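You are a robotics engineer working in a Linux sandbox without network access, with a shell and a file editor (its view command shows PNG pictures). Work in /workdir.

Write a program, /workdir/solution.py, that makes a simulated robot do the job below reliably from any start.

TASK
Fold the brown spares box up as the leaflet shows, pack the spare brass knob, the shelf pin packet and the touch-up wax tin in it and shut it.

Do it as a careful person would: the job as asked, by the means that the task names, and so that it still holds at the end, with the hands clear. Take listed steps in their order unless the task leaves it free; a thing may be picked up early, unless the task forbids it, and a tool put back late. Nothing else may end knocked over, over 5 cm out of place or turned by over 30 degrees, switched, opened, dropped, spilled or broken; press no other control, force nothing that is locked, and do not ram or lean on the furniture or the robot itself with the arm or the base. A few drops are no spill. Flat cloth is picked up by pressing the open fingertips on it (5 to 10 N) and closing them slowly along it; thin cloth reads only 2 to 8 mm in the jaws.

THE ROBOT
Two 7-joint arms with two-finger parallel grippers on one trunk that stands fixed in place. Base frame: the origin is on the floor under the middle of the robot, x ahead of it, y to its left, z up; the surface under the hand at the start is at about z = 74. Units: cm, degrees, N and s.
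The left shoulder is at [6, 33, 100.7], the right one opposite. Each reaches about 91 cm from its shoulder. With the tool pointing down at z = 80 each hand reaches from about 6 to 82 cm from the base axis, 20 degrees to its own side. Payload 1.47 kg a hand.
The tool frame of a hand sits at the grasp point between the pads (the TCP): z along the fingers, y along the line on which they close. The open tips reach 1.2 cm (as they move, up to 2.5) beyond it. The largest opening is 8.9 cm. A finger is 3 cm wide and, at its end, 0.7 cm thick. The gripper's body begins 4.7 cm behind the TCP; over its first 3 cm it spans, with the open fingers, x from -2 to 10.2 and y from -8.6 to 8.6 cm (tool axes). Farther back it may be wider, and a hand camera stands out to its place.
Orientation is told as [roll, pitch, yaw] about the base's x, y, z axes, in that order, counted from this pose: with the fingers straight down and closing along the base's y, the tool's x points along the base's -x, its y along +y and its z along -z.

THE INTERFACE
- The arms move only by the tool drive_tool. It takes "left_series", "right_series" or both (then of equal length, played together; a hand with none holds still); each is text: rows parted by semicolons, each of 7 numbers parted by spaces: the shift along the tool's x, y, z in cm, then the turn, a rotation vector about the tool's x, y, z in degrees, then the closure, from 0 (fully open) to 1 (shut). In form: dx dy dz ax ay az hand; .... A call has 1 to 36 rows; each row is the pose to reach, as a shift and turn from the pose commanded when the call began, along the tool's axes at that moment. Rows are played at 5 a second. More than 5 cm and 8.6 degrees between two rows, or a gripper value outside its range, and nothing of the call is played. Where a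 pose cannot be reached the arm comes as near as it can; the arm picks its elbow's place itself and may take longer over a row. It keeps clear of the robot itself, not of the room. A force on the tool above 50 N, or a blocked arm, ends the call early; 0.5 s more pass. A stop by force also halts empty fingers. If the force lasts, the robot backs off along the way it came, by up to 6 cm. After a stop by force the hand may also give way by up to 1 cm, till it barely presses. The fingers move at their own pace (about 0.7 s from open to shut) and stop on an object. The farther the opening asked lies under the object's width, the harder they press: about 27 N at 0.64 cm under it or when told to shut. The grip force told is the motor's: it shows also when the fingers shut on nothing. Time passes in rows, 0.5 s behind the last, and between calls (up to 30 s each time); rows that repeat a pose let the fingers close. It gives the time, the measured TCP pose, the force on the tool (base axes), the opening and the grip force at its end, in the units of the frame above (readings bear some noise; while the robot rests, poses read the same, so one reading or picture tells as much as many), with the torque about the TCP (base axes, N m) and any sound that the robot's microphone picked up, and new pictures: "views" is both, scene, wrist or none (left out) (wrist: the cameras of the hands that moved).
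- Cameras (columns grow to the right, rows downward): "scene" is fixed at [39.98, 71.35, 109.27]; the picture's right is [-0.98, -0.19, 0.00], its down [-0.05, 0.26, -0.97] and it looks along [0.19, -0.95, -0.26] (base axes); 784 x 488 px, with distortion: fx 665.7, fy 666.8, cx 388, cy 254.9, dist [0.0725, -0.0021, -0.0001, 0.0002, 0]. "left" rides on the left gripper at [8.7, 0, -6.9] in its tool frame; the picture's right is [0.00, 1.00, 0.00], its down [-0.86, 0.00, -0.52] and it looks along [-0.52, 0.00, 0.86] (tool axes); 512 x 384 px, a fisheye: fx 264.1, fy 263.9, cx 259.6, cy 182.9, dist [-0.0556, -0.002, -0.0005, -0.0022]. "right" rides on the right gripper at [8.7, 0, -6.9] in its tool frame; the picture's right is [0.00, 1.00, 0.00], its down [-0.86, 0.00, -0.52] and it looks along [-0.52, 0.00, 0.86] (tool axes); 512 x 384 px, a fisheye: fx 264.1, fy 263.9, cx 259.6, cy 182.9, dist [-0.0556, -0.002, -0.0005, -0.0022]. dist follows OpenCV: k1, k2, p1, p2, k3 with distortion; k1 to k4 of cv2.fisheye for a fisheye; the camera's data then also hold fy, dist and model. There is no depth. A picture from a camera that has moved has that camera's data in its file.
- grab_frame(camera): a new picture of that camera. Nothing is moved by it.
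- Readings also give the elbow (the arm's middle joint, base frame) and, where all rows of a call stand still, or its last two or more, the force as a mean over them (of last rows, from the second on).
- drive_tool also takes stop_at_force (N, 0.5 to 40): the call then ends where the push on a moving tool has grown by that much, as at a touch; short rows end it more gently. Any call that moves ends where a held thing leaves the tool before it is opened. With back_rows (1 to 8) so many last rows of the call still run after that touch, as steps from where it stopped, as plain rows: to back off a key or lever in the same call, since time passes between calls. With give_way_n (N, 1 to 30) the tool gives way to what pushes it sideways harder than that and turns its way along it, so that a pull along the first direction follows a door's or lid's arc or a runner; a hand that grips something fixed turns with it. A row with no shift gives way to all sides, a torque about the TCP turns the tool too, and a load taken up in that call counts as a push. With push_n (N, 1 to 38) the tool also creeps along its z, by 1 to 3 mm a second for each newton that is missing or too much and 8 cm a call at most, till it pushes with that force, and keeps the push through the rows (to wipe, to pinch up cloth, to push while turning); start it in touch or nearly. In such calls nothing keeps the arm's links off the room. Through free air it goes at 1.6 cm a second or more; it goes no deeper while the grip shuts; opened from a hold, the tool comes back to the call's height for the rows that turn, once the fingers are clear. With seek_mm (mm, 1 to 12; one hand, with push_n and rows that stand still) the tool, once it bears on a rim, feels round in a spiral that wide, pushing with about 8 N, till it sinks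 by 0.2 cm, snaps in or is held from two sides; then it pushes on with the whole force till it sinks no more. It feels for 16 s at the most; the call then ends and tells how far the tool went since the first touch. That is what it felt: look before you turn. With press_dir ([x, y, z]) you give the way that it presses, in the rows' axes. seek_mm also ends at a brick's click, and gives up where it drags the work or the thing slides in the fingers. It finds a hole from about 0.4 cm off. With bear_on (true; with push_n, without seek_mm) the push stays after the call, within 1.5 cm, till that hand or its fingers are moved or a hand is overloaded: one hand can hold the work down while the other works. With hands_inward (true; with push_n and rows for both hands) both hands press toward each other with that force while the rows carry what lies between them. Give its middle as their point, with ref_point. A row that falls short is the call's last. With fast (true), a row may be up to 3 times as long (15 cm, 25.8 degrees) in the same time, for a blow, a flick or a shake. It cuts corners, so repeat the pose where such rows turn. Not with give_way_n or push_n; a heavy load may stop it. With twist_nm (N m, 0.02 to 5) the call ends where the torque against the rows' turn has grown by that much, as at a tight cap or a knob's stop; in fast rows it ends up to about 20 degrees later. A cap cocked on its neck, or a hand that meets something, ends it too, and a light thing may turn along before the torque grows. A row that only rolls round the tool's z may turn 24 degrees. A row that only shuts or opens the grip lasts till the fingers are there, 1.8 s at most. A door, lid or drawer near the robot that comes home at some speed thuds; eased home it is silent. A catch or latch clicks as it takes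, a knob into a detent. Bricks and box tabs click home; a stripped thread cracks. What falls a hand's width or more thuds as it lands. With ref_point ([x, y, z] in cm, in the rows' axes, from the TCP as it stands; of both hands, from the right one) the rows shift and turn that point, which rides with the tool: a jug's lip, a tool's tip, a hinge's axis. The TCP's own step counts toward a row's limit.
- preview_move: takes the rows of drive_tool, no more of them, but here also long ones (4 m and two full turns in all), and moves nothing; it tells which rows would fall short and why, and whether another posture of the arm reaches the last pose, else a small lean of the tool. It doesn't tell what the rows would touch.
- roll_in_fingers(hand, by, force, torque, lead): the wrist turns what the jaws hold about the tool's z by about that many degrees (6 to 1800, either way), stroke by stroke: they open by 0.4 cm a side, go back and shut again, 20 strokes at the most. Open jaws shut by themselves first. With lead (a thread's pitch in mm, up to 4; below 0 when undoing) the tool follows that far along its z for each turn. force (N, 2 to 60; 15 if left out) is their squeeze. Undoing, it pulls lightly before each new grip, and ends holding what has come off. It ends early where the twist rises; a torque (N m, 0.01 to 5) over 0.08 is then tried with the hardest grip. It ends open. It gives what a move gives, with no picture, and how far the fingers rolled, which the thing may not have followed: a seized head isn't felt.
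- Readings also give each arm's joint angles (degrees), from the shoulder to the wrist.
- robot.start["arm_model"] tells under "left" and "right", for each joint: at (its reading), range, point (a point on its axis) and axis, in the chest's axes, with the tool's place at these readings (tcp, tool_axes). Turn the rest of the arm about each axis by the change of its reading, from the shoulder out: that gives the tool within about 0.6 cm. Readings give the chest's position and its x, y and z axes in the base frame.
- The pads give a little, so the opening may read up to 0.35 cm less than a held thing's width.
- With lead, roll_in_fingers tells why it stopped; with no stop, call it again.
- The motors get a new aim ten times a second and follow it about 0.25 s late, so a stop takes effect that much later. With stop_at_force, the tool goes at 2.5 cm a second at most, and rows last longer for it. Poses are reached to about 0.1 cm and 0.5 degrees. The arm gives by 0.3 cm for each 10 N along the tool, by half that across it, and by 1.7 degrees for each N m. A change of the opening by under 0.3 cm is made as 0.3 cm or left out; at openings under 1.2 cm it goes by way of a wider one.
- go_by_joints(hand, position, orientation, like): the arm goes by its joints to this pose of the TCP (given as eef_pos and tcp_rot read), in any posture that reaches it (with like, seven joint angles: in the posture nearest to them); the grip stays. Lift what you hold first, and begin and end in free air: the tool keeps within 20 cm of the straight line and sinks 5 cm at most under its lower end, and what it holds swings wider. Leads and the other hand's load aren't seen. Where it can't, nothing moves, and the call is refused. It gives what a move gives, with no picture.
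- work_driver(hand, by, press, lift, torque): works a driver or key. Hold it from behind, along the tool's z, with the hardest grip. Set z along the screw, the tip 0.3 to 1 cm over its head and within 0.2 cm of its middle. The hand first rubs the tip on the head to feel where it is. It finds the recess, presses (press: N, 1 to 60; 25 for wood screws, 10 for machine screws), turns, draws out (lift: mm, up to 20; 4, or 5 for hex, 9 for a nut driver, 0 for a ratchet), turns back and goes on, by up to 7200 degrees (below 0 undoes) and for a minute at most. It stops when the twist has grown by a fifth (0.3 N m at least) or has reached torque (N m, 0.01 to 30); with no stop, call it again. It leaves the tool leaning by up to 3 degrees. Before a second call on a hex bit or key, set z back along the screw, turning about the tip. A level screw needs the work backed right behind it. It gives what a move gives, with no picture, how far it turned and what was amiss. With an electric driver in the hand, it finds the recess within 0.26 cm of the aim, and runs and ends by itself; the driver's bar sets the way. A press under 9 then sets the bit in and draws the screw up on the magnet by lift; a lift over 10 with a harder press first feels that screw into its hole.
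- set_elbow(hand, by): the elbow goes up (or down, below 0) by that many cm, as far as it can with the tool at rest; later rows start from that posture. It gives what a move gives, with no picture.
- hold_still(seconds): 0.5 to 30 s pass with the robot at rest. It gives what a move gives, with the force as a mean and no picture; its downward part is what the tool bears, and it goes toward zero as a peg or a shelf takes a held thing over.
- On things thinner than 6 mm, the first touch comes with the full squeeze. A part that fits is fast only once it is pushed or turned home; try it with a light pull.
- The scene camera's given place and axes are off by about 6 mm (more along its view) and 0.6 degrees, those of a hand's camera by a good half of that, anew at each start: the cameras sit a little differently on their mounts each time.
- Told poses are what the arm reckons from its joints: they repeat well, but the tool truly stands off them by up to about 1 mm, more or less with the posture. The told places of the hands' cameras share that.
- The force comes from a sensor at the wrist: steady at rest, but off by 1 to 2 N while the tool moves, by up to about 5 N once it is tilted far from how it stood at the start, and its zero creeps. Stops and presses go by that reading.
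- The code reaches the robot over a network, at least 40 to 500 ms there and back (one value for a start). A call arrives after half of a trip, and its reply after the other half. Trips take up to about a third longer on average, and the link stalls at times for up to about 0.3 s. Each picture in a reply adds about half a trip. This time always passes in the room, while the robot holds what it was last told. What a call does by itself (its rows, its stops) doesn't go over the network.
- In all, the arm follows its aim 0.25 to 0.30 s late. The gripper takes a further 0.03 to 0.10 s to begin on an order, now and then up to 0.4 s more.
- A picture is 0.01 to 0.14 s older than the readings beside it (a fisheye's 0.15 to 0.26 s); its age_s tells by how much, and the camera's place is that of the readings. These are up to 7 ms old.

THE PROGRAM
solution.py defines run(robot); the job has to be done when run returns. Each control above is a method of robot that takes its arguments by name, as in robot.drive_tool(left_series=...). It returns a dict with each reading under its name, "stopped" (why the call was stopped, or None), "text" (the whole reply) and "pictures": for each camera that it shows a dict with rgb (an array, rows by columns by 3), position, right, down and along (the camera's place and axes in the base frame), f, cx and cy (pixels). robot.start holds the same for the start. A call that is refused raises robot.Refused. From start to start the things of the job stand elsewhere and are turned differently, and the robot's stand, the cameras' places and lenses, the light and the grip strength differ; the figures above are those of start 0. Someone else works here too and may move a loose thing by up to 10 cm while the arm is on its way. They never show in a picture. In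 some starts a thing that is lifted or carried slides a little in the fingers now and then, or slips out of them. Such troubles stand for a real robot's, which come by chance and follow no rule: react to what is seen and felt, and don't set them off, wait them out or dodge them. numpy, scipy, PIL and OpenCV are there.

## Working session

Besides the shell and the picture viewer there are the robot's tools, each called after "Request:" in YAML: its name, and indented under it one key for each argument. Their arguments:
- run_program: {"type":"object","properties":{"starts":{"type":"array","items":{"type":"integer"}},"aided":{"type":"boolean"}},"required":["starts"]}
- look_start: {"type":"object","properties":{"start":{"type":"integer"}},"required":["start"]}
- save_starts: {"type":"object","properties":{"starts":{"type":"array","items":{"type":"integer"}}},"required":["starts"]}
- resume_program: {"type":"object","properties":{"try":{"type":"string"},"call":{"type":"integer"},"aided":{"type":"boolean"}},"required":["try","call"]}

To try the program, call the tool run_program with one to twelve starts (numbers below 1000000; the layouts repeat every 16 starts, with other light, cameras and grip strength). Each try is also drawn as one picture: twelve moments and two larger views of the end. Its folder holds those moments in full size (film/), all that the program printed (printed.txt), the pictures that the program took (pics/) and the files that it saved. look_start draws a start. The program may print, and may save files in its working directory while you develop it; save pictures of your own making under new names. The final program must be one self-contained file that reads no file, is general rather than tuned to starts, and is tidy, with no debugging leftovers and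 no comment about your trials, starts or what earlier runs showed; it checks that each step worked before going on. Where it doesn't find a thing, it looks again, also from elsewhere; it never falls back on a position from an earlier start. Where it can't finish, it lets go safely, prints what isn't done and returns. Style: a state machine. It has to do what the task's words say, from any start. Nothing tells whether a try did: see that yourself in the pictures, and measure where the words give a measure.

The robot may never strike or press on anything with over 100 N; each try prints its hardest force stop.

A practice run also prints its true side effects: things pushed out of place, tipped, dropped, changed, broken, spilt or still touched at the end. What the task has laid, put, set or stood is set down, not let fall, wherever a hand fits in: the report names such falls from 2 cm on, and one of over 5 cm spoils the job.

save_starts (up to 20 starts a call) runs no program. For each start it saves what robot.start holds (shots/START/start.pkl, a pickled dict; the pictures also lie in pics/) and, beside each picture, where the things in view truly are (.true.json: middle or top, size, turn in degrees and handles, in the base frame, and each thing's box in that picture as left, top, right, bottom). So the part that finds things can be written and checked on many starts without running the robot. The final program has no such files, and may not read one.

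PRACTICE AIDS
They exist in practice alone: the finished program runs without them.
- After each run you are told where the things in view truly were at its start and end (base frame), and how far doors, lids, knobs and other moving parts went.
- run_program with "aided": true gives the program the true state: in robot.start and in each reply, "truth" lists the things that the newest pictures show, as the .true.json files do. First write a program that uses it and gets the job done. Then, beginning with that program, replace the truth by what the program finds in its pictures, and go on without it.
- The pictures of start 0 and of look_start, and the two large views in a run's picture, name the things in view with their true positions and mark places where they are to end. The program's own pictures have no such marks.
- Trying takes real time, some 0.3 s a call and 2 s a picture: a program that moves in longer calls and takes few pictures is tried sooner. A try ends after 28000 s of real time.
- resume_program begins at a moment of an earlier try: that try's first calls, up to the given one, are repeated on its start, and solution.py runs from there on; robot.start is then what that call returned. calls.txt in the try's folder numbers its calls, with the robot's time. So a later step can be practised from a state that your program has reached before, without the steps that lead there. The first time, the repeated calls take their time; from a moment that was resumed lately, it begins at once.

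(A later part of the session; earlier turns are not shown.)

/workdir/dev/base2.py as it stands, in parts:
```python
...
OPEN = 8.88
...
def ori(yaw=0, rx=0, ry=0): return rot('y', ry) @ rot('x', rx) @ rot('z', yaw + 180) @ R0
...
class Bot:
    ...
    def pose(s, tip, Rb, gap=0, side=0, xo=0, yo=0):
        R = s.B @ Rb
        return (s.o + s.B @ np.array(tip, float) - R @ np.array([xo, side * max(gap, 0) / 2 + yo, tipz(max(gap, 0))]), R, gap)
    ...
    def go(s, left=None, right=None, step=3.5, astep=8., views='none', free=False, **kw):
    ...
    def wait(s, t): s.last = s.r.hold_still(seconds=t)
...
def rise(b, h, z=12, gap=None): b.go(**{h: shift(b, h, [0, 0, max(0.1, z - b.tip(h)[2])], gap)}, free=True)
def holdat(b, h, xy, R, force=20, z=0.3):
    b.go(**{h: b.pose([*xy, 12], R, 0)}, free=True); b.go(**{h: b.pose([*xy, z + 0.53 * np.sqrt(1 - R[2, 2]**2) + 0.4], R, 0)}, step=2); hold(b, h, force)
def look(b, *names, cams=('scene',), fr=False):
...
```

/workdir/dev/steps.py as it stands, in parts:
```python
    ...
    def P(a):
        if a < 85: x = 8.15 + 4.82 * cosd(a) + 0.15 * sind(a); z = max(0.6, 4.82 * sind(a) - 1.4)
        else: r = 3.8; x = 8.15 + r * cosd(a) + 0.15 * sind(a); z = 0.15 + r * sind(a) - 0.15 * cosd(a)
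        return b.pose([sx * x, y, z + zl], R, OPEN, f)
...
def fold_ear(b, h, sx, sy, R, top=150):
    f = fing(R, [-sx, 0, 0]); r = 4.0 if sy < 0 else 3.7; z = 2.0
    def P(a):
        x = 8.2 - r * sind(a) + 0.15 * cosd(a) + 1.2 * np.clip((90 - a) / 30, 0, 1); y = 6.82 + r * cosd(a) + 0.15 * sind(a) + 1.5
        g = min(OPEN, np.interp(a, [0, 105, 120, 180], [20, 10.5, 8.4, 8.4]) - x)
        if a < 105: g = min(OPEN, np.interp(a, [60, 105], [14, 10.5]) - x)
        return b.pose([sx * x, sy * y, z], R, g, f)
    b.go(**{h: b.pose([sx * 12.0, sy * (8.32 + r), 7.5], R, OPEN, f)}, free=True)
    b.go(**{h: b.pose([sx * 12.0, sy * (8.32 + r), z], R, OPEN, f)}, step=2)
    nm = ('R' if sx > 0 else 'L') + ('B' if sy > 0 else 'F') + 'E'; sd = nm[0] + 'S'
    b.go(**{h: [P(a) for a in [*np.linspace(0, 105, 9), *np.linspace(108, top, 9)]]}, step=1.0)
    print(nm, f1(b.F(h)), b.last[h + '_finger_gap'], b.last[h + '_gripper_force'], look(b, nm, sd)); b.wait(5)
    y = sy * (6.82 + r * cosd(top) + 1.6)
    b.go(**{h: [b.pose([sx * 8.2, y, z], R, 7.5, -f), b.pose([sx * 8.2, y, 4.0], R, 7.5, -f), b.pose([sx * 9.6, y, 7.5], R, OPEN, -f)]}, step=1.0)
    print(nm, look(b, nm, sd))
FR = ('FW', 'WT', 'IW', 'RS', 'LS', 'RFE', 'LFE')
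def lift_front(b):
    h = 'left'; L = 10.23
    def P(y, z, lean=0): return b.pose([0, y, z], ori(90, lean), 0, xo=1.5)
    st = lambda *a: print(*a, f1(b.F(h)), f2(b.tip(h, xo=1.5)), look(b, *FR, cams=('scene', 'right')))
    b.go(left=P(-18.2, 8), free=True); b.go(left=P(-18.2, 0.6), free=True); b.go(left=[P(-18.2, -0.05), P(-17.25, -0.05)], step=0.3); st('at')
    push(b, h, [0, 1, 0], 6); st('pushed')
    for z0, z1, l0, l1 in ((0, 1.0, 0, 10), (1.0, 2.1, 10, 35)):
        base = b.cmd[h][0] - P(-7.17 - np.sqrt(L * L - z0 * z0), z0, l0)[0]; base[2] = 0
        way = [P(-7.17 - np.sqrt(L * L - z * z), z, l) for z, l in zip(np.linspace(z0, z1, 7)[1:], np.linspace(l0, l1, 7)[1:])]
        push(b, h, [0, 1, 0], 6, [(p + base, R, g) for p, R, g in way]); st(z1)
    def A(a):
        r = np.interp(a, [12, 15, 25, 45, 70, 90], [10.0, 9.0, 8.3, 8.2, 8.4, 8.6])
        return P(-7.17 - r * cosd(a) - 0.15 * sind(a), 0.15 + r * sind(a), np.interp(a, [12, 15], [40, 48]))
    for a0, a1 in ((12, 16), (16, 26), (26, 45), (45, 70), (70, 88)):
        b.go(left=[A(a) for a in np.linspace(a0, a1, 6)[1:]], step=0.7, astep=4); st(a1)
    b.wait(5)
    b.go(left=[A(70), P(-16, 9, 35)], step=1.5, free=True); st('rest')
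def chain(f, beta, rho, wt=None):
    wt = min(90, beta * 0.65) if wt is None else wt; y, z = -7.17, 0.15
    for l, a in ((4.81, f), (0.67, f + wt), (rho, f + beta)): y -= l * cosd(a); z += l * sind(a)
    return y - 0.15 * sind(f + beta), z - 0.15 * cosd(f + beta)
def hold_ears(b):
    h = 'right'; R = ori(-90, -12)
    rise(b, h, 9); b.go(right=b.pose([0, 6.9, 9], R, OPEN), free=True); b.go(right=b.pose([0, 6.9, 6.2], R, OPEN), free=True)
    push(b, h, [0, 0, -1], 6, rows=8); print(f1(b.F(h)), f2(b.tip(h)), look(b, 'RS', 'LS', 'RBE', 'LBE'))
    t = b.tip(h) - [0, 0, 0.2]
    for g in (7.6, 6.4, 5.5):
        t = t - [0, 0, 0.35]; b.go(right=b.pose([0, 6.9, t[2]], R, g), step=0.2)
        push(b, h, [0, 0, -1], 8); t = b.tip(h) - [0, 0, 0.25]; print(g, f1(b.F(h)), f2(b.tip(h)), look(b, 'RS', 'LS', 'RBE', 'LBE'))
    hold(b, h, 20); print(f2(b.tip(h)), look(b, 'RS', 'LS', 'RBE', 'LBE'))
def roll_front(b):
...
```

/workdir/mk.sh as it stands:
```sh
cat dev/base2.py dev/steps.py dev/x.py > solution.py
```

```bash
cd /workdir; python3 - <<'EOF'
s=open('/workdir/dev/steps.py').read()
s=s.replace("""    b.wait(5)
    b.go(left=[A(70), P(-16, 9, 35)], step=1.5, free=True); st('rest')""","""    b.go(left=[P(*chain(94, be, 3.7), 42) for be in (10, 22, 34, 45)], step=0.6); st('over')
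    b.wait(5)
    b.go(left=[P(*chain(94, 15, 3.7), 42), A(80), A(65), P(-16, 8, 35)], step=1.5, free=True); st('rest')""")
s=s.replace("for a0, a1 in ((12, 16), (16, 26), (26, 45), (45, 70), (70, 88)):","for a0, a1 in ((12, 16), (16, 45), (45, 88)):")
s=s.replace("for g in (7.6, 6.4, 5.5):","for g in (7.8, 6.8):").replace("look(b, 'RS', 'LS', 'RBE', 'LBE')","look(b, 'RBE', 'LBE', *FR)")
open('/workdir/dev/steps.py','w').write(s)
EOF
cat > dev/x.py <<'EOF'
def run(robot):
    b = Bot(robot); print(look(b, fr=True)); L=ori(90,20); R=ori(-90,-20)
    fold_ear(b,'left',1,-1,L,148); fold_ear(b,'left',-1,-1,L,148)
    b.go(left=b.pose([0,-12,12],L,0),free=True); rise(b,'right')
    b.go(right=b.pose([0,16,14],R,OPEN),free=True)
    holdat(b,'left',[0,-10],ori(60,25),25); print(look(b,fr=True))
    fold_ear(b,'right',1,1,R,153); fold_ear(b,'right',-1,1,R,153); print(look(b))
    rise(b,'left'); b.go(left=b.pose([0,-20,12],ori(90),0),free=True)
    holdat(b,'right',[0,2.5],ori(0,-22),25); print(look(b,fr=True))
    lift_front(b); hold_ears(b); print(look(b, fr=True)); roll_front(b)
EOF
sh mk.sh; grep grab runs/021_start8/calls.txt | head -14 | tr '\n' ';'
```

```text
10 13.6 s grab_frame;13 15.8 s grab_frame;16 18.1 s grab_frame;20 22.1 s grab_frame;22 25.8 s grab_frame;35 50.6 s grab_frame;37 56.5 s grab_frame;42 65.8 s grab_frame;44 71.5 s grab_frame;46 74.1 s grab_frame;50 84.2 s grab_frame;53 92.3 s grab_frame;57 101.9 s grab_frame;60 110.2 s grab_frame;
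```

Request:
resume_program:
  try: "021_start8"
  call: 45
  aided: true

```text
start 8: the program ran to its end; ended at 248 s after 116 calls; force stops 1, the hardest at 52 N; side effects: spares box front is still touched; spares box inner is still touched; spares box back is still touched; spares box left back ear is still touched; spares box right back ear is still touched; picture: runs/025_start8/film.png
truly, at the start (base frame, cm): brown spares box middle [48.3, -14.8, 74.1], turned 169.0 degrees; spare brass knob middle [55.2, 18.6, 75.8], turned 115.0 degrees; brown spares box inside top [48.2, -14.9, 74.3], turned 169.0 degrees; shelf pin packet middle [48.1, 15.3, 75.3], turned 121.0 degrees; touch-up wax tin middle [41.1, 12.0, 75.3], turned 115.0 degrees; brown spares box right side middle [37.9, -12.7, 74.1], turned to -0.0 degrees (shut 90.0, open 0.0); brown spares box front wall middle [50.2, -5.4, 74.1], turned to -0.0 degrees (shut 90.0, open 0.0); spares dish middle [48.1, 15.3, 74.7], turned 115.0 degrees; brown spares box back wall middle [46.4, -24.1, 74.1], turned to -0.0 degrees (shut 90.0, open 0.0); brown spares box right front ear middle [39.9, -3.1, 74.1], turned to -0.0 degrees (shut 90.0, open 0.0); brown spares box right back ear middle [36.0, -22.0, 74.1], turned to 0.0 degrees (shut 90.0, open 0.0); brown spares box wall top middle [50.7, -2.7, 74.1], turned to -0.0 degrees (shut 90.0, open 0.0); brown spares box left side middle [58.6, -16.8, 74.1], turned to -0.0 degrees (shut 90.0, open 0.0); brown spares box inner wall middle [51.2, 0.0, 74.1], turned to 0.0 degrees (shut 90.0, open 0.0); brown spares box left front ear middle [60.5, -7.3, 74.1], turned to -0.0 degrees (shut 90.0, open 0.0); brown spares box left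 back ear middle [56.7, -26.2, 74.1], turned to 0.0 degrees (shut 90.0, open 0.0)
truly, at the end (base frame, cm): brown spares box middle [47.8, -14.9, 74.1], turned 169.0 degrees; brown spares box inside top [47.8, -15.1, 74.3], turned 169.0 degrees; shelf pin packet middle [48.1, 15.3, 75.3], turned 121.0 degrees; touch-up wax tin middle [41.1, 12.0, 75.3], turned 115.0 degrees; brown spares box back wall middle [46.0, -24.3, 74.1], turned to -0.0 degrees (shut 90.0, open 0.0); brown spares box wall top middle [49.1, -8.2, 79.0], turned to 88.9 degrees (shut 90.0, open 0.0); brown spares box inner wall middle [48.6, -10.9, 78.6], turned to 9.5 degrees (shut 90.0, open 0.0); brown spares box front wall middle [49.2, -7.9, 76.6], turned to 90.0 degrees (shut 90.0, open 0.0); brown spares box left back ear middle [51.7, -23.4, 76.5], turned to 74.1 degrees (shut 90.0, open 0.0); brown spares box right back ear middle [41.0, -21.0, 76.6], turned to 80.5 degrees (shut 90.0, open 0.0); brown spares box right front ear middle [44.0, -7.2, 76.6], turned to 89.6 degrees (shut 90.0, open 0.0); brown spares box lid middle [44.2, -33.2, 74.1], turned to 0.0 degrees (shut 90.0, open 0.0); brown spares box left side middle [55.7, -16.5, 76.6], turned to 91.6 degrees (shut 90.0, open 0.0); brown spares box right side middle [39.8, -13.3, 76.6], turned to 89.9 degrees (shut 90.0, open 0.0); brown spares box left lid wing middle [53.5, -35.3, 74.2], turned to 0.0 degrees (shut 90.0, open 0.0); brown spares box right lid wing middle [34.8, -31.7, 74.2], turned to 0.0 degrees (shut 90.0, open 0.0)
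truly, parts that move: brown spares box right side turns from 90 (shut) to 0 (open) degrees: -0 at the start, -0 to 142.5 on the way, 89.9 at the end; brown spares box front wall turns from 90 (shut) to 0 (open) degrees: -0 at the start, -0.1 to 92.6 on the way, 90 at the end; brown spares box back wall turns from 90 (shut) to 0 (open) degrees: -0 at the start, -0.4 to 0.4 on the way, -0 at the end; brown spares box right front ear turns from 90 (shut) to 0 (open) degrees: -0 at the start, -12.6 to 148.8 on the way, 89.6 at the end; brown spares box right back ear turns from 90 (shut) to 0 (open) degrees: 0 at the start, -12.9 to 151.7 on the way, 80.5 at the end; brown spares box wall top turns from 90 (shut) to 0 (open) degrees: -0 at the start, -0 to 89.8 on the way, 88.9 at the end; brown spares box left side turns from 90 (shut) to 0 (open) degrees: -0 at the start, -0 to 141.7 on the way, 91.6 at the end; brown spares box inner wall turns from 90 (shut) to 0 (open) degrees: 0 at the start, 0 to 16.2 on the way, 9.5 at the end
10 -16.21 2.35) FW=11 IW=6 LFE=85 LS=81 RFE=87 RS=82 WT=7 box=[47.9, -14.5, 74.1] 168.0 0
16 (-0.9 -1.8 -1.0) (-0.04 -15.83 2.67) FW=13 IW=6 LFE=85 LS=81 RFE=87 RS=82 WT=7 box=[47.9, -14.5, 74.1] 168.0 0
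45 (-1.0 -1.2 -1.4) (-0.03 -13.11 6.01) FW=39 IW=7 LFE=85 LS=81 RFE=87 RS=82 WT=8 box=[47.9, -14.5, 74.1] 168.0 0
88 (-0.1 -1.6 -0.3) (-0.01 -7.66 8.80) FW=82 IW=6 LFE=88 LS=81 RFE=88 RS=82 WT=7 box=[47.9, -14.5, 74.1] 168.0 0
over (-0.0 -2.7 2.1) (-0.04 -3.81 8.18) FW=93 IW=13 LFE=105 LS=80 RFE=108 RS=81 WT=31 box=[47.9, -14.5, 74.1] 168.0 0
rest (0.0 0.0 0.0) (-0.05 -16.02 8.00) FW=52 IW=2 LFE=85 LS=80 RFE=87 RS=81 WT=16 box=[47.9, -14.5, 74.1] 168.0 0
OFF right [-0.64 -0.28 -0.3 ] (-0.1 -0.2 0.0)
(-0.6 -0.2 3.7) (-0.04 6.80 4.93) FW=52 IW=1 LBE=88 LFE=85 LS=84 RBE=89 RFE=87 RS=85 WT=16 box=[47.7, -14.6, 74.1] 168.0 0
7.8 (-0.4 0.2 6.8) (-0.06 6.92 4.37) FW=52 IW=1 LBE=87 LFE=89 LS=92 RBE=88 RFE=89 RS=92 WT=16 box=[47.7, -14.6, 74.1] 168.0 0
6.8 (-0.9 -0.4 6.5) (-0.13 6.94 3.93) FW=52 IW=1 LBE=88 LFE=89 LS=92 RBE=89 RFE=89 RS=92 WT=16 box=[47.7, -14.6, 74.1] 168.0 0
hold right (-0.3 -0.2 7.5) (-1.1 -0.2 9.4) (-2.5 -0.0 8.1)
(-0.28 6.86 1.61) FW=52 IW=1 LBE=90 LFE=89 LS=92 RBE=93 RFE=89 RS=92 WT=16 box=[47.7, -14.6, 74.1] 168.0 0
BW=0 FW=52 IW=1 L=0 LBE=90 LFE=89 LS=92 RBE=93 RFE=89 RS=92 WT=16 box=[47.7, -14.6, 74.1] 168.0 0
open (0.3 -1.7 0.0) (-0.06 -5.76 8.85) 6.44 0.1 FW=90 IW=5 LFE=90 LS=92 RFE=90 RS=92 WT=22 box=[47.7, -14.5, 74.1] 169.0 0
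90 55 (-0.4 -1.9 1.9) (-0.04 -3.91 7.89) 6.47 0.3 FW=90 IW=12 LFE=90 LS=92 RFE=90 RS=92 WT=39 box=[47.7, -14.5, 74.1] 169.0 0
90 78 (-0.5 -1.6 2.6) (-0.04 -3.13 6.40) 6.47 0.3 FW=90 IW=12 LFE=90 LS=92 RFE=90 RS=92 WT=61 box=[47.7, -14.5, 74.1] 169.0 0
88 100 (0.4 -6.6 11.5) (-0.33 -3.15 5.67) 6.54 3.5 FW=90 IW=14 LS=92 RFE=90 RS=92 WT=70 box=[47.7, -14.5, 74.1] 169.0 0
120 (5.2 -19.1 30.1) (-0.88 -3.27 5.35) 4.41 2.8 FW=89 IW=16 LS=92 RFE=90 RS=92 WT=73 box=[47.7, -14.6, 74.1] 169.0 0
STOPPED stopped in row 4 (left hand): the force on the tool passed its limit at 52 N (the readings are from after the stop) (hand on the other arm); the commanded pose is now the measured one
140 (-0.3 -2.7 4.5) (-1.07 -3.69 5.36) 3.39 2.3 FW=89 IW=14 LS=92 RFE=90 RS=92 WT=74 box=[47.8, -15.0, 74.1] 169.0 0
STOPPED stopped in row 13 (left hand): the held thing left the tool; the commanded pose is now the measured one
155 (-0.4 -2.2 4.0) (-1.46 -4.27 4.83) 2.62 2.6 FW=90 IW=10 LS=92 RFE=90 RS=90 WT=89 box=[47.8, -14.9, 74.1] 169.0 0
```

```bash
cd /workdir && cat mk.sh && cat dev/base2.py && cat dev/steps.py && cat dev/x.py && ls runs
```

```text
cat dev/base2.py dev/steps.py dev/x.py > solution.py
import numpy as np, cv2, pickle
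from scipy.spatial.transform import Rotation as Rot
np.set_printoptions(precision=2, suppress=True)
R0 = np.diag([-1., 1., -1.])
HANDS = ('left', 'right')
OPEN = 8.88
def rpy2R(a): return Rot.from_euler('xyz', a, degrees=True).as_matrix() @ R0
def R2rpy(R): return Rot.from_matrix(R @ R0).as_euler('xyz', degrees=True)
def rot(ax, deg): return Rot.from_euler(ax, deg, degrees=True).as_matrix()
def tipz(gap): return 1.2 + np.sqrt(5.5**2 - (3.5465 - (8.88 - gap) / 2)**2) - 4.2039
def clos(gap): return float(np.clip(np.interp(gap, [0, 0.8, 2.21, 4.4, 6.69, 8.88], [1, .9, .75, .5, .25, 0]), 0, 1))
def cosd(a): return np.cos(np.radians(a))
def sind(a): return np.sin(np.radians(a))
def tand(a): return np.tan(np.radians(a))
def ori(yaw=0, rx=0, ry=0): return rot('y', ry) @ rot('x', rx) @ rot('z', yaw + 180) @ R0
def split(R, h):
    z = R[:, 2]; ax = np.cross([0, 0, -1.], z); n = np.linalg.norm(ax)
    sw = ax / max(n, 1e-9) * np.arctan2(n, -z[2])
    Rz = Rot.from_rotvec(-sw).as_matrix() @ R @ R0
    lo = -45 if h == 'left' else -315
    return np.array([*np.degrees(sw[:2]), (np.degrees(np.arctan2(Rz[1, 0], Rz[0, 0])) - lo) % 360 + lo])
def join(a): return Rot.from_rotvec([a[0], a[1], 0], degrees=True).as_matrix() @ rot('z', a[2]) @ R0
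def f2(v): return '(' + ' '.join('%.2f' % x for x in v) + ')'
def f1(v): return '(' + ' '.join('%.1f' % x for x in v) + ')'
class Bot:
    def __init__(s, robot):
        s.r = robot; s.last = robot.start; s.cmd = {}; s.gap = {}; s.zero = {h: np.zeros(3) for h in HANDS}; s.T = {}
        for h in HANDS:
            s.cmd[h] = s.meas(h); s.gap[h] = s.last[h + '_finger_gap']
        s.o = np.zeros(3); s.B = np.eye(3)
    def frame(s, c, yaw): s.o = np.array([c[0], c[1], 74.]); s.B = rot('z', yaw); s.yaw = yaw
    def meas(s, h): return np.array(s.last[h + '_eef_pos']), rpy2R(s.last[h + '_tcp_rot'])
    def F(s, h): return s.B.T @ (np.array(s.last[h + '_ft_force']) - s.zero[h])
    def tare(s, h): s.zero[h] = np.array(s.last[h + '_ft_force'])
    def pose(s, tip, Rb, gap=0, side=0, xo=0, yo=0):
        R = s.B @ Rb
        return (s.o + s.B @ np.array(tip, float) - R @ np.array([xo, side * max(gap, 0) / 2 + yo, tipz(max(gap, 0))]), R, gap)
    def tip(s, h, side=0, xo=0, yo=0):
        p, R = s.meas(h); g = s.last[h + '_finger_gap']
        return s.B.T @ (p + R @ np.array([xo, side * g / 2 + yo, tipz(g)]) - s.o)
    def dense(s, h, way, step, astep):
        p0, Ra = s.cmd[h]; g0 = s.gap[h]; out = []; a0 = split(Ra, h)
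        for p, R, g in way:
            a = split(R, h)
            n = int(max(1, np.ceil(np.linalg.norm(p - p0) / step), np.ceil(np.linalg.norm(a - a0) / astep)))
            out += [(p0 + (p - p0) * k / n, join(a0 + (a - a0) * k / n), g0 + (g - g0) * k / n) for k in range(1, n + 1)]
            p0, a0, g0 = p, a, g
        return out
    def go(s, left=None, right=None, step=3.5, astep=8., views='none', free=False, **kw):
        ways = {h: s.dense(h, w if isinstance(w, list) else [w], step, astep) for h, w in (('left', left), ('right', right)) if w is not None}
        n = max(len(w) for w in ways.values())
        for w in ways.values(): w += [w[-1]] * (n - len(w))
        i = 0
        while i < n:
            j = min(n, i + 36); args = {}
            while any(Rot.from_matrix(s.cmd[h][1].T @ x[1]).magnitude() > 2.9 for h, w in ways.items() for x in w[i:j]): j -= 1
            for h, w in ways.items():
                p0, Ra = s.cmd[h]
                args[h + '_series'] = ';'.join(' '.join('%.4f' % v for v in [*(Ra.T @ (p - p0)), *Rot.from_matrix(Ra.T @ R).as_rotvec(degrees=True), clos(g)]) for p, R, g in w[i:j])
            s.last = s.r.drive_tool(**args, views=views if j == n else 'none', **kw)
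            ex = [l for l in s.extra() if l.strip()]
            if any('click' in l or 'short' in l or 'thud' in l for l in ex): print('  >>', ex)
            for h, w in ways.items():
                s.cmd[h] = w[j - 1][:2]; s.gap[h] = w[j - 1][2]
                if s.last['stopped']: s.cmd[h] = s.meas(h)
                elif free and np.linalg.norm(s.meas(h)[0] - s.cmd[h][0]) > 0.7 and j == n: print('OFF', h, s.meas(h)[0] - s.cmd[h][0], f1(s.F(h)))
            if s.last['stopped']:
                if 'stop_at_force' not in kw: print('STOPPED', s.last['stopped'])
                break
            i = j
        if free:
            for h in ways: s.cmd[h] = s.meas(h); s.tare(h)
        return s.last
    def wait(s, t): s.last = s.r.hold_still(seconds=t)
    def extra(s): return [l for l in s.last['text'].split('\n') if not l.startswith(('left_', 'right_', 'chest', 'clock', 'left joints', 'right joints'))]
def sync(b, h):
    p, R = b.meas(h); f = R.T @ (np.array(b.last[h + '_ft_force']) - b.zero[h])
    b.cmd[h] = (p - R @ (f * [0.018, 0.018, 0.035]), b.cmd[h][1])
def push(b, h, d, force, way=None, rows=5, **kw):
    p, R = b.cmd[h]; d = b.B @ np.array(d, float)
    b.go(**{h: way or [(p, R, b.gap[h])] * rows}, push_n=force, press_dir=list(R.T @ d / np.linalg.norm(d)), **kw); sync(b, h)
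def hold(b, h, force=15):
    push(b, h, [0, 0, -1], force * 0.4, bear_on=True); f0 = b.F(h); k = 1.5
    for i in range(2):
        f = b.F(h); push(b, h, [0, 0, -1], force, [shift(b, h, [f[0] * k / 22, f[1] * k / 22, 0])] * 5, bear_on=True); k = 1
    print('hold', h, f1(f0), f1(f), f1(b.F(h)))
def shift(b, h, d, gap=None): p, R = b.cmd[h]; return (p + b.B @ np.array(d, float), R, b.gap[h] if gap is None else gap)
def rise(b, h, z=12, gap=None): b.go(**{h: shift(b, h, [0, 0, max(0.1, z - b.tip(h)[2])], gap)}, free=True)
def holdat(b, h, xy, R, force=20, z=0.3):
    b.go(**{h: b.pose([*xy, 12], R, 0)}, free=True); b.go(**{h: b.pose([*xy, z + 0.53 * np.sqrt(1 - R[2, 2]**2) + 0.4], R, 0)}, step=2); hold(b, h, force)
def look(b, *names, cams=('scene',), fr=False):
    out = {}; box = ''
    ab = lambda n: ''.join(w[0] for w in n.replace('brown spares box ', '').split()).upper()
    for c in cams:
        r = b.r.grab_frame(camera=c)
        for t in r.get('truth', []):
            b.T[t['name']] = t
            if 'now' in t: out[ab(t['name'])] = round(t['now'])
            if t['name'] == 'brown spares box':
                box = ' box=%s %s %s' % (t['centre'], t['yaw'], t['tilt'])
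                if fr: b.frame(t['centre'], t['yaw'] % 360)
    return ' '.join(f'{k}={v}' for k, v in sorted(out.items()) if k in names or not names) + box
def fing(Rb, d):
    """side index of the finger that lies toward box direction d"""
    return 1 if Rb[:, 1] @ np.array(d, float) > 0 else -1
def joints(b, h, pose, j7):
    p, R, g = pose
    b.last = b.r.go_by_joints(hand=h, position=list(map(float, p)), orientation=list(map(float, R2rpy(R))), like=[-10, 35, 35, 110, -10, 50, j7])
    b.cmd[h] = b.meas(h); b.tare(h); print('joints', h, b.last[h + '_joint angles'], b.last['stopped'])
def fold_side(b, h, sx, R, y, a0=25, top=132):
    f = fing(R, [sx, 0, 0]); zl = 1.5 * abs(R[2, 0])
    def P(a):
        if a < 85: x = 8.15 + 4.82 * cosd(a) + 0.15 * sind(a); z = max(0.6, 4.82 * sind(a) - 1.4)
        else: r = 3.8; x = 8.15 + r * cosd(a) + 0.15 * sind(a); z = 0.15 + r * sind(a) - 0.15 * cosd(a)
        return b.pose([sx * x, y, z + zl], R, OPEN, f)
    b.go(**{h: b.pose([sx * 13.6, y, 7], R, OPEN, f)}, free=True)
    b.go(**{h: b.pose([sx * 13.6, y, 0.6 + zl], R, OPEN, f)}, step=2)
    b.go(**{h: [P(a) for a in np.linspace(a0, top, 14)]}, step=1.0)
    print('side', sx, f1(b.F(h)), look(b, 'RS', 'LS'))
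    push(b, h, [-sx * 0.35, 0, -0.94], 10, rows=25); print(f1(b.F(h)), f2(b.tip(h, f)), look(b, 'RS', 'LS', 'RFE', 'LFE', 'RBE', 'LBE'))
    b.go(**{h: [P(a) for a in np.linspace(top, 65, 6)] + [b.pose([sx * 11, y, 7], R, OPEN, f)]}, step=1.5, free=True)
def fold_ear(b, h, sx, sy, R, top=150):
    f = fing(R, [-sx, 0, 0]); r = 4.0 if sy < 0 else 3.7; z = 2.0
    def P(a):
        x = 8.2 - r * sind(a) + 0.15 * cosd(a) + 1.2 * np.clip((90 - a) / 30, 0, 1); y = 6.82 + r * cosd(a) + 0.15 * sind(a) + 1.5
        g = min(OPEN, np.interp(a, [0, 105, 120, 180], [20, 10.5, 8.4, 8.4]) - x)
        if a < 105: g = min(OPEN, np.interp(a, [60, 105], [14, 10.5]) - x)
        return b.pose([sx * x, sy * y, z], R, g, f)
    b.go(**{h: b.pose([sx * 12.0, sy * (8.32 + r), 7.5], R, OPEN, f)}, free=True)
    b.go(**{h: b.pose([sx * 12.0, sy * (8.32 + r), z], R, OPEN, f)}, step=2)
    nm = ('R' if sx > 0 else 'L') + ('B' if sy > 0 else 'F') + 'E'; sd = nm[0] + 'S'
    b.go(**{h: [P(a) for a in [*np.linspace(0, 105, 9), *np.linspace(108, top, 9)]]}, step=1.0)
    print(nm, f1(b.F(h)), b.last[h + '_finger_gap'], b.last[h + '_gripper_force'], look(b, nm, sd)); b.wait(5)
    y = sy * (6.82 + r * cosd(top) + 1.6)
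    b.go(**{h: [b.pose([sx * 8.2, y, z], R, 7.5, -f), b.pose([sx * 8.2, y, 4.0], R, 7.5, -f), b.pose([sx * 9.6, y, 7.5], R, OPEN, -f)]}, step=1.0)
    print(nm, look(b, nm, sd))
FR = ('FW', 'WT', 'IW', 'RS', 'LS', 'RFE', 'LFE')
def lift_front(b):
    h = 'left'; L = 10.23
    def P(y, z, lean=0): return b.pose([0, y, z], ori(90, lean), 0, xo=1.5)
    st = lambda *a: print(*a, f1(b.F(h)), f2(b.tip(h, xo=1.5)), look(b, *FR, cams=('scene', 'right')))
    b.go(left=P(-18.2, 8), free=True); b.go(left=P(-18.2, 0.6), free=True); b.go(left=[P(-18.2, -0.05), P(-17.25, -0.05)], step=0.3); st('at')
    push(b, h, [0, 1, 0], 6); st('pushed')
    for z0, z1, l0, l1 in ((0, 1.0, 0, 10), (1.0, 2.1, 10, 35)):
        base = b.cmd[h][0] - P(-7.17 - np.sqrt(L * L - z0 * z0), z0, l0)[0]; base[2] = 0
        way = [P(-7.17 - np.sqrt(L * L - z * z), z, l) for z, l in zip(np.linspace(z0, z1, 7)[1:], np.linspace(l0, l1, 7)[1:])]
        push(b, h, [0, 1, 0], 6, [(p + base, R, g) for p, R, g in way]); st(z1)
    def A(a):
        r = np.interp(a, [12, 15, 25, 45, 70, 90], [10.0, 9.0, 8.3, 8.2, 8.4, 8.6])
        return P(-7.17 - r * cosd(a) - 0.15 * sind(a), 0.15 + r * sind(a), np.interp(a, [12, 15], [40, 48]))
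    for a0, a1 in ((12, 16), (16, 45), (45, 88)):
        b.go(left=[A(a) for a in np.linspace(a0, a1, 6)[1:]], step=0.7, astep=4); st(a1)
    b.go(left=[P(*chain(94, be, 3.7), 42) for be in (10, 22, 34, 45)], step=0.6); st('over')
    b.wait(5)
    b.go(left=[P(*chain(94, 15, 3.7), 42), A(80), A(65), P(-16, 8, 35)], step=1.5, free=True); st('rest')
def chain(f, beta, rho, wt=None):
    wt = min(90, beta * 0.65) if wt is None else wt; y, z = -7.17, 0.15
    for l, a in ((4.81, f), (0.67, f + wt), (rho, f + beta)): y -= l * cosd(a); z += l * sind(a)
    return y - 0.15 * sind(f + beta), z - 0.15 * cosd(f + beta)
def hold_ears(b):
    h = 'right'; R = ori(-90, -12)
    rise(b, h, 9); b.go(right=b.pose([0, 6.9, 9], R, OPEN), free=True); b.go(right=b.pose([0, 6.9, 6.2], R, OPEN), free=True)
    push(b, h, [0, 0, -1], 6, rows=8); print(f1(b.F(h)), f2(b.tip(h)), look(b, 'RBE', 'LBE', *FR))
    t = b.tip(h) - [0, 0, 0.2]
    for g in (7.8, 6.8):
        t = t - [0, 0, 0.35]; b.go(right=b.pose([0, 6.9, t[2]], R, g), step=0.2)
        push(b, h, [0, 0, -1], 8); t = b.tip(h) - [0, 0, 0.25]; print(g, f1(b.F(h)), f2(b.tip(h)), look(b, 'RBE', 'LBE', *FR))
    hold(b, h, 20); print(f2(b.tip(h)), look(b, 'RBE', 'LBE', *FR))
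def roll_front(b):
    h = 'left'
    def P(y, z, lean, gap):
        R = ori(0, lean); f = fing(R, [0, 1, 0]); return b.pose([0, y, z], R, gap, f, yo=0.3 * f)
    st = lambda *a: print(*a, f1(b.F(h)), f2(b.tip(h, fing(ori(0), [0, 1, 0]))), b.last['left_finger_gap'], b.last['left_gripper_force'], look(b, *FR, cams=('scene', 'right')))
    b.go(left=P(-17.5, 9, 32, 0), free=True); b.go(left=P(-16.5, 5, 32, 0), free=True)
    b.go(left=[P(*chain(f, 10, 2.9), 32, 0) for f in (35, 45, 55, 65)] + [P(*chain(82, 15, 3.5), 32, 6.5), P(*chain(88, 30, 3.8), 32, 6.5)], step=0.8); st('open')
    for f, beta, lean in ((90, 55, 28), (90, 78, 22), (88, 100, 15)):
        b.go(left=P(*chain(f, beta, 4.0), lean, 6.5), step=0.4, astep=3); st(f, beta)
    for beta, lean in ((120, 8), (140, 4), (155, 0)):
        y, z = chain(90, beta, 4.0); y += 0.2; b.go(left=P(y, z, lean, y - 0.3 + 7.35), step=0.3, astep=3); st(beta)
def run(robot):
    b = Bot(robot); print(look(b, fr=True)); L=ori(90,20); R=ori(-90,-20)
    fold_ear(b,'left',1,-1,L,148); fold_ear(b,'left',-1,-1,L,148)
    b.go(left=b.pose([0,-12,12],L,0),free=True); rise(b,'right')
    b.go(right=b.pose([0,16,14],R,OPEN),free=True)
    holdat(b,'left',[0,-10],ori(60,25),25); print(look(b,fr=True))
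    fold_ear(b,'right',1,1,R,153); fold_ear(b,'right',-1,1,R,153); print(look(b))
    rise(b,'left'); b.go(left=b.pose([0,-20,12],ori(90),0),free=True)
    holdat(b,'right',[0,2.5],ori(0,-22),25); print(look(b,fr=True))
    lift_front(b); hold_ears(b); print(look(b, fr=True)); roll_front(b)
002_start0
003_start3
004_start8
005_start8
006_start8
007_start8
008_start8
009_start8
010_start8
011_start8
012_start8
013_start8
014_start8
015_start8
016_start8
017_start8
018_start8
019_start8
020_start8
021_start8
022_start8
023_start8
024_start8
025_start8
```

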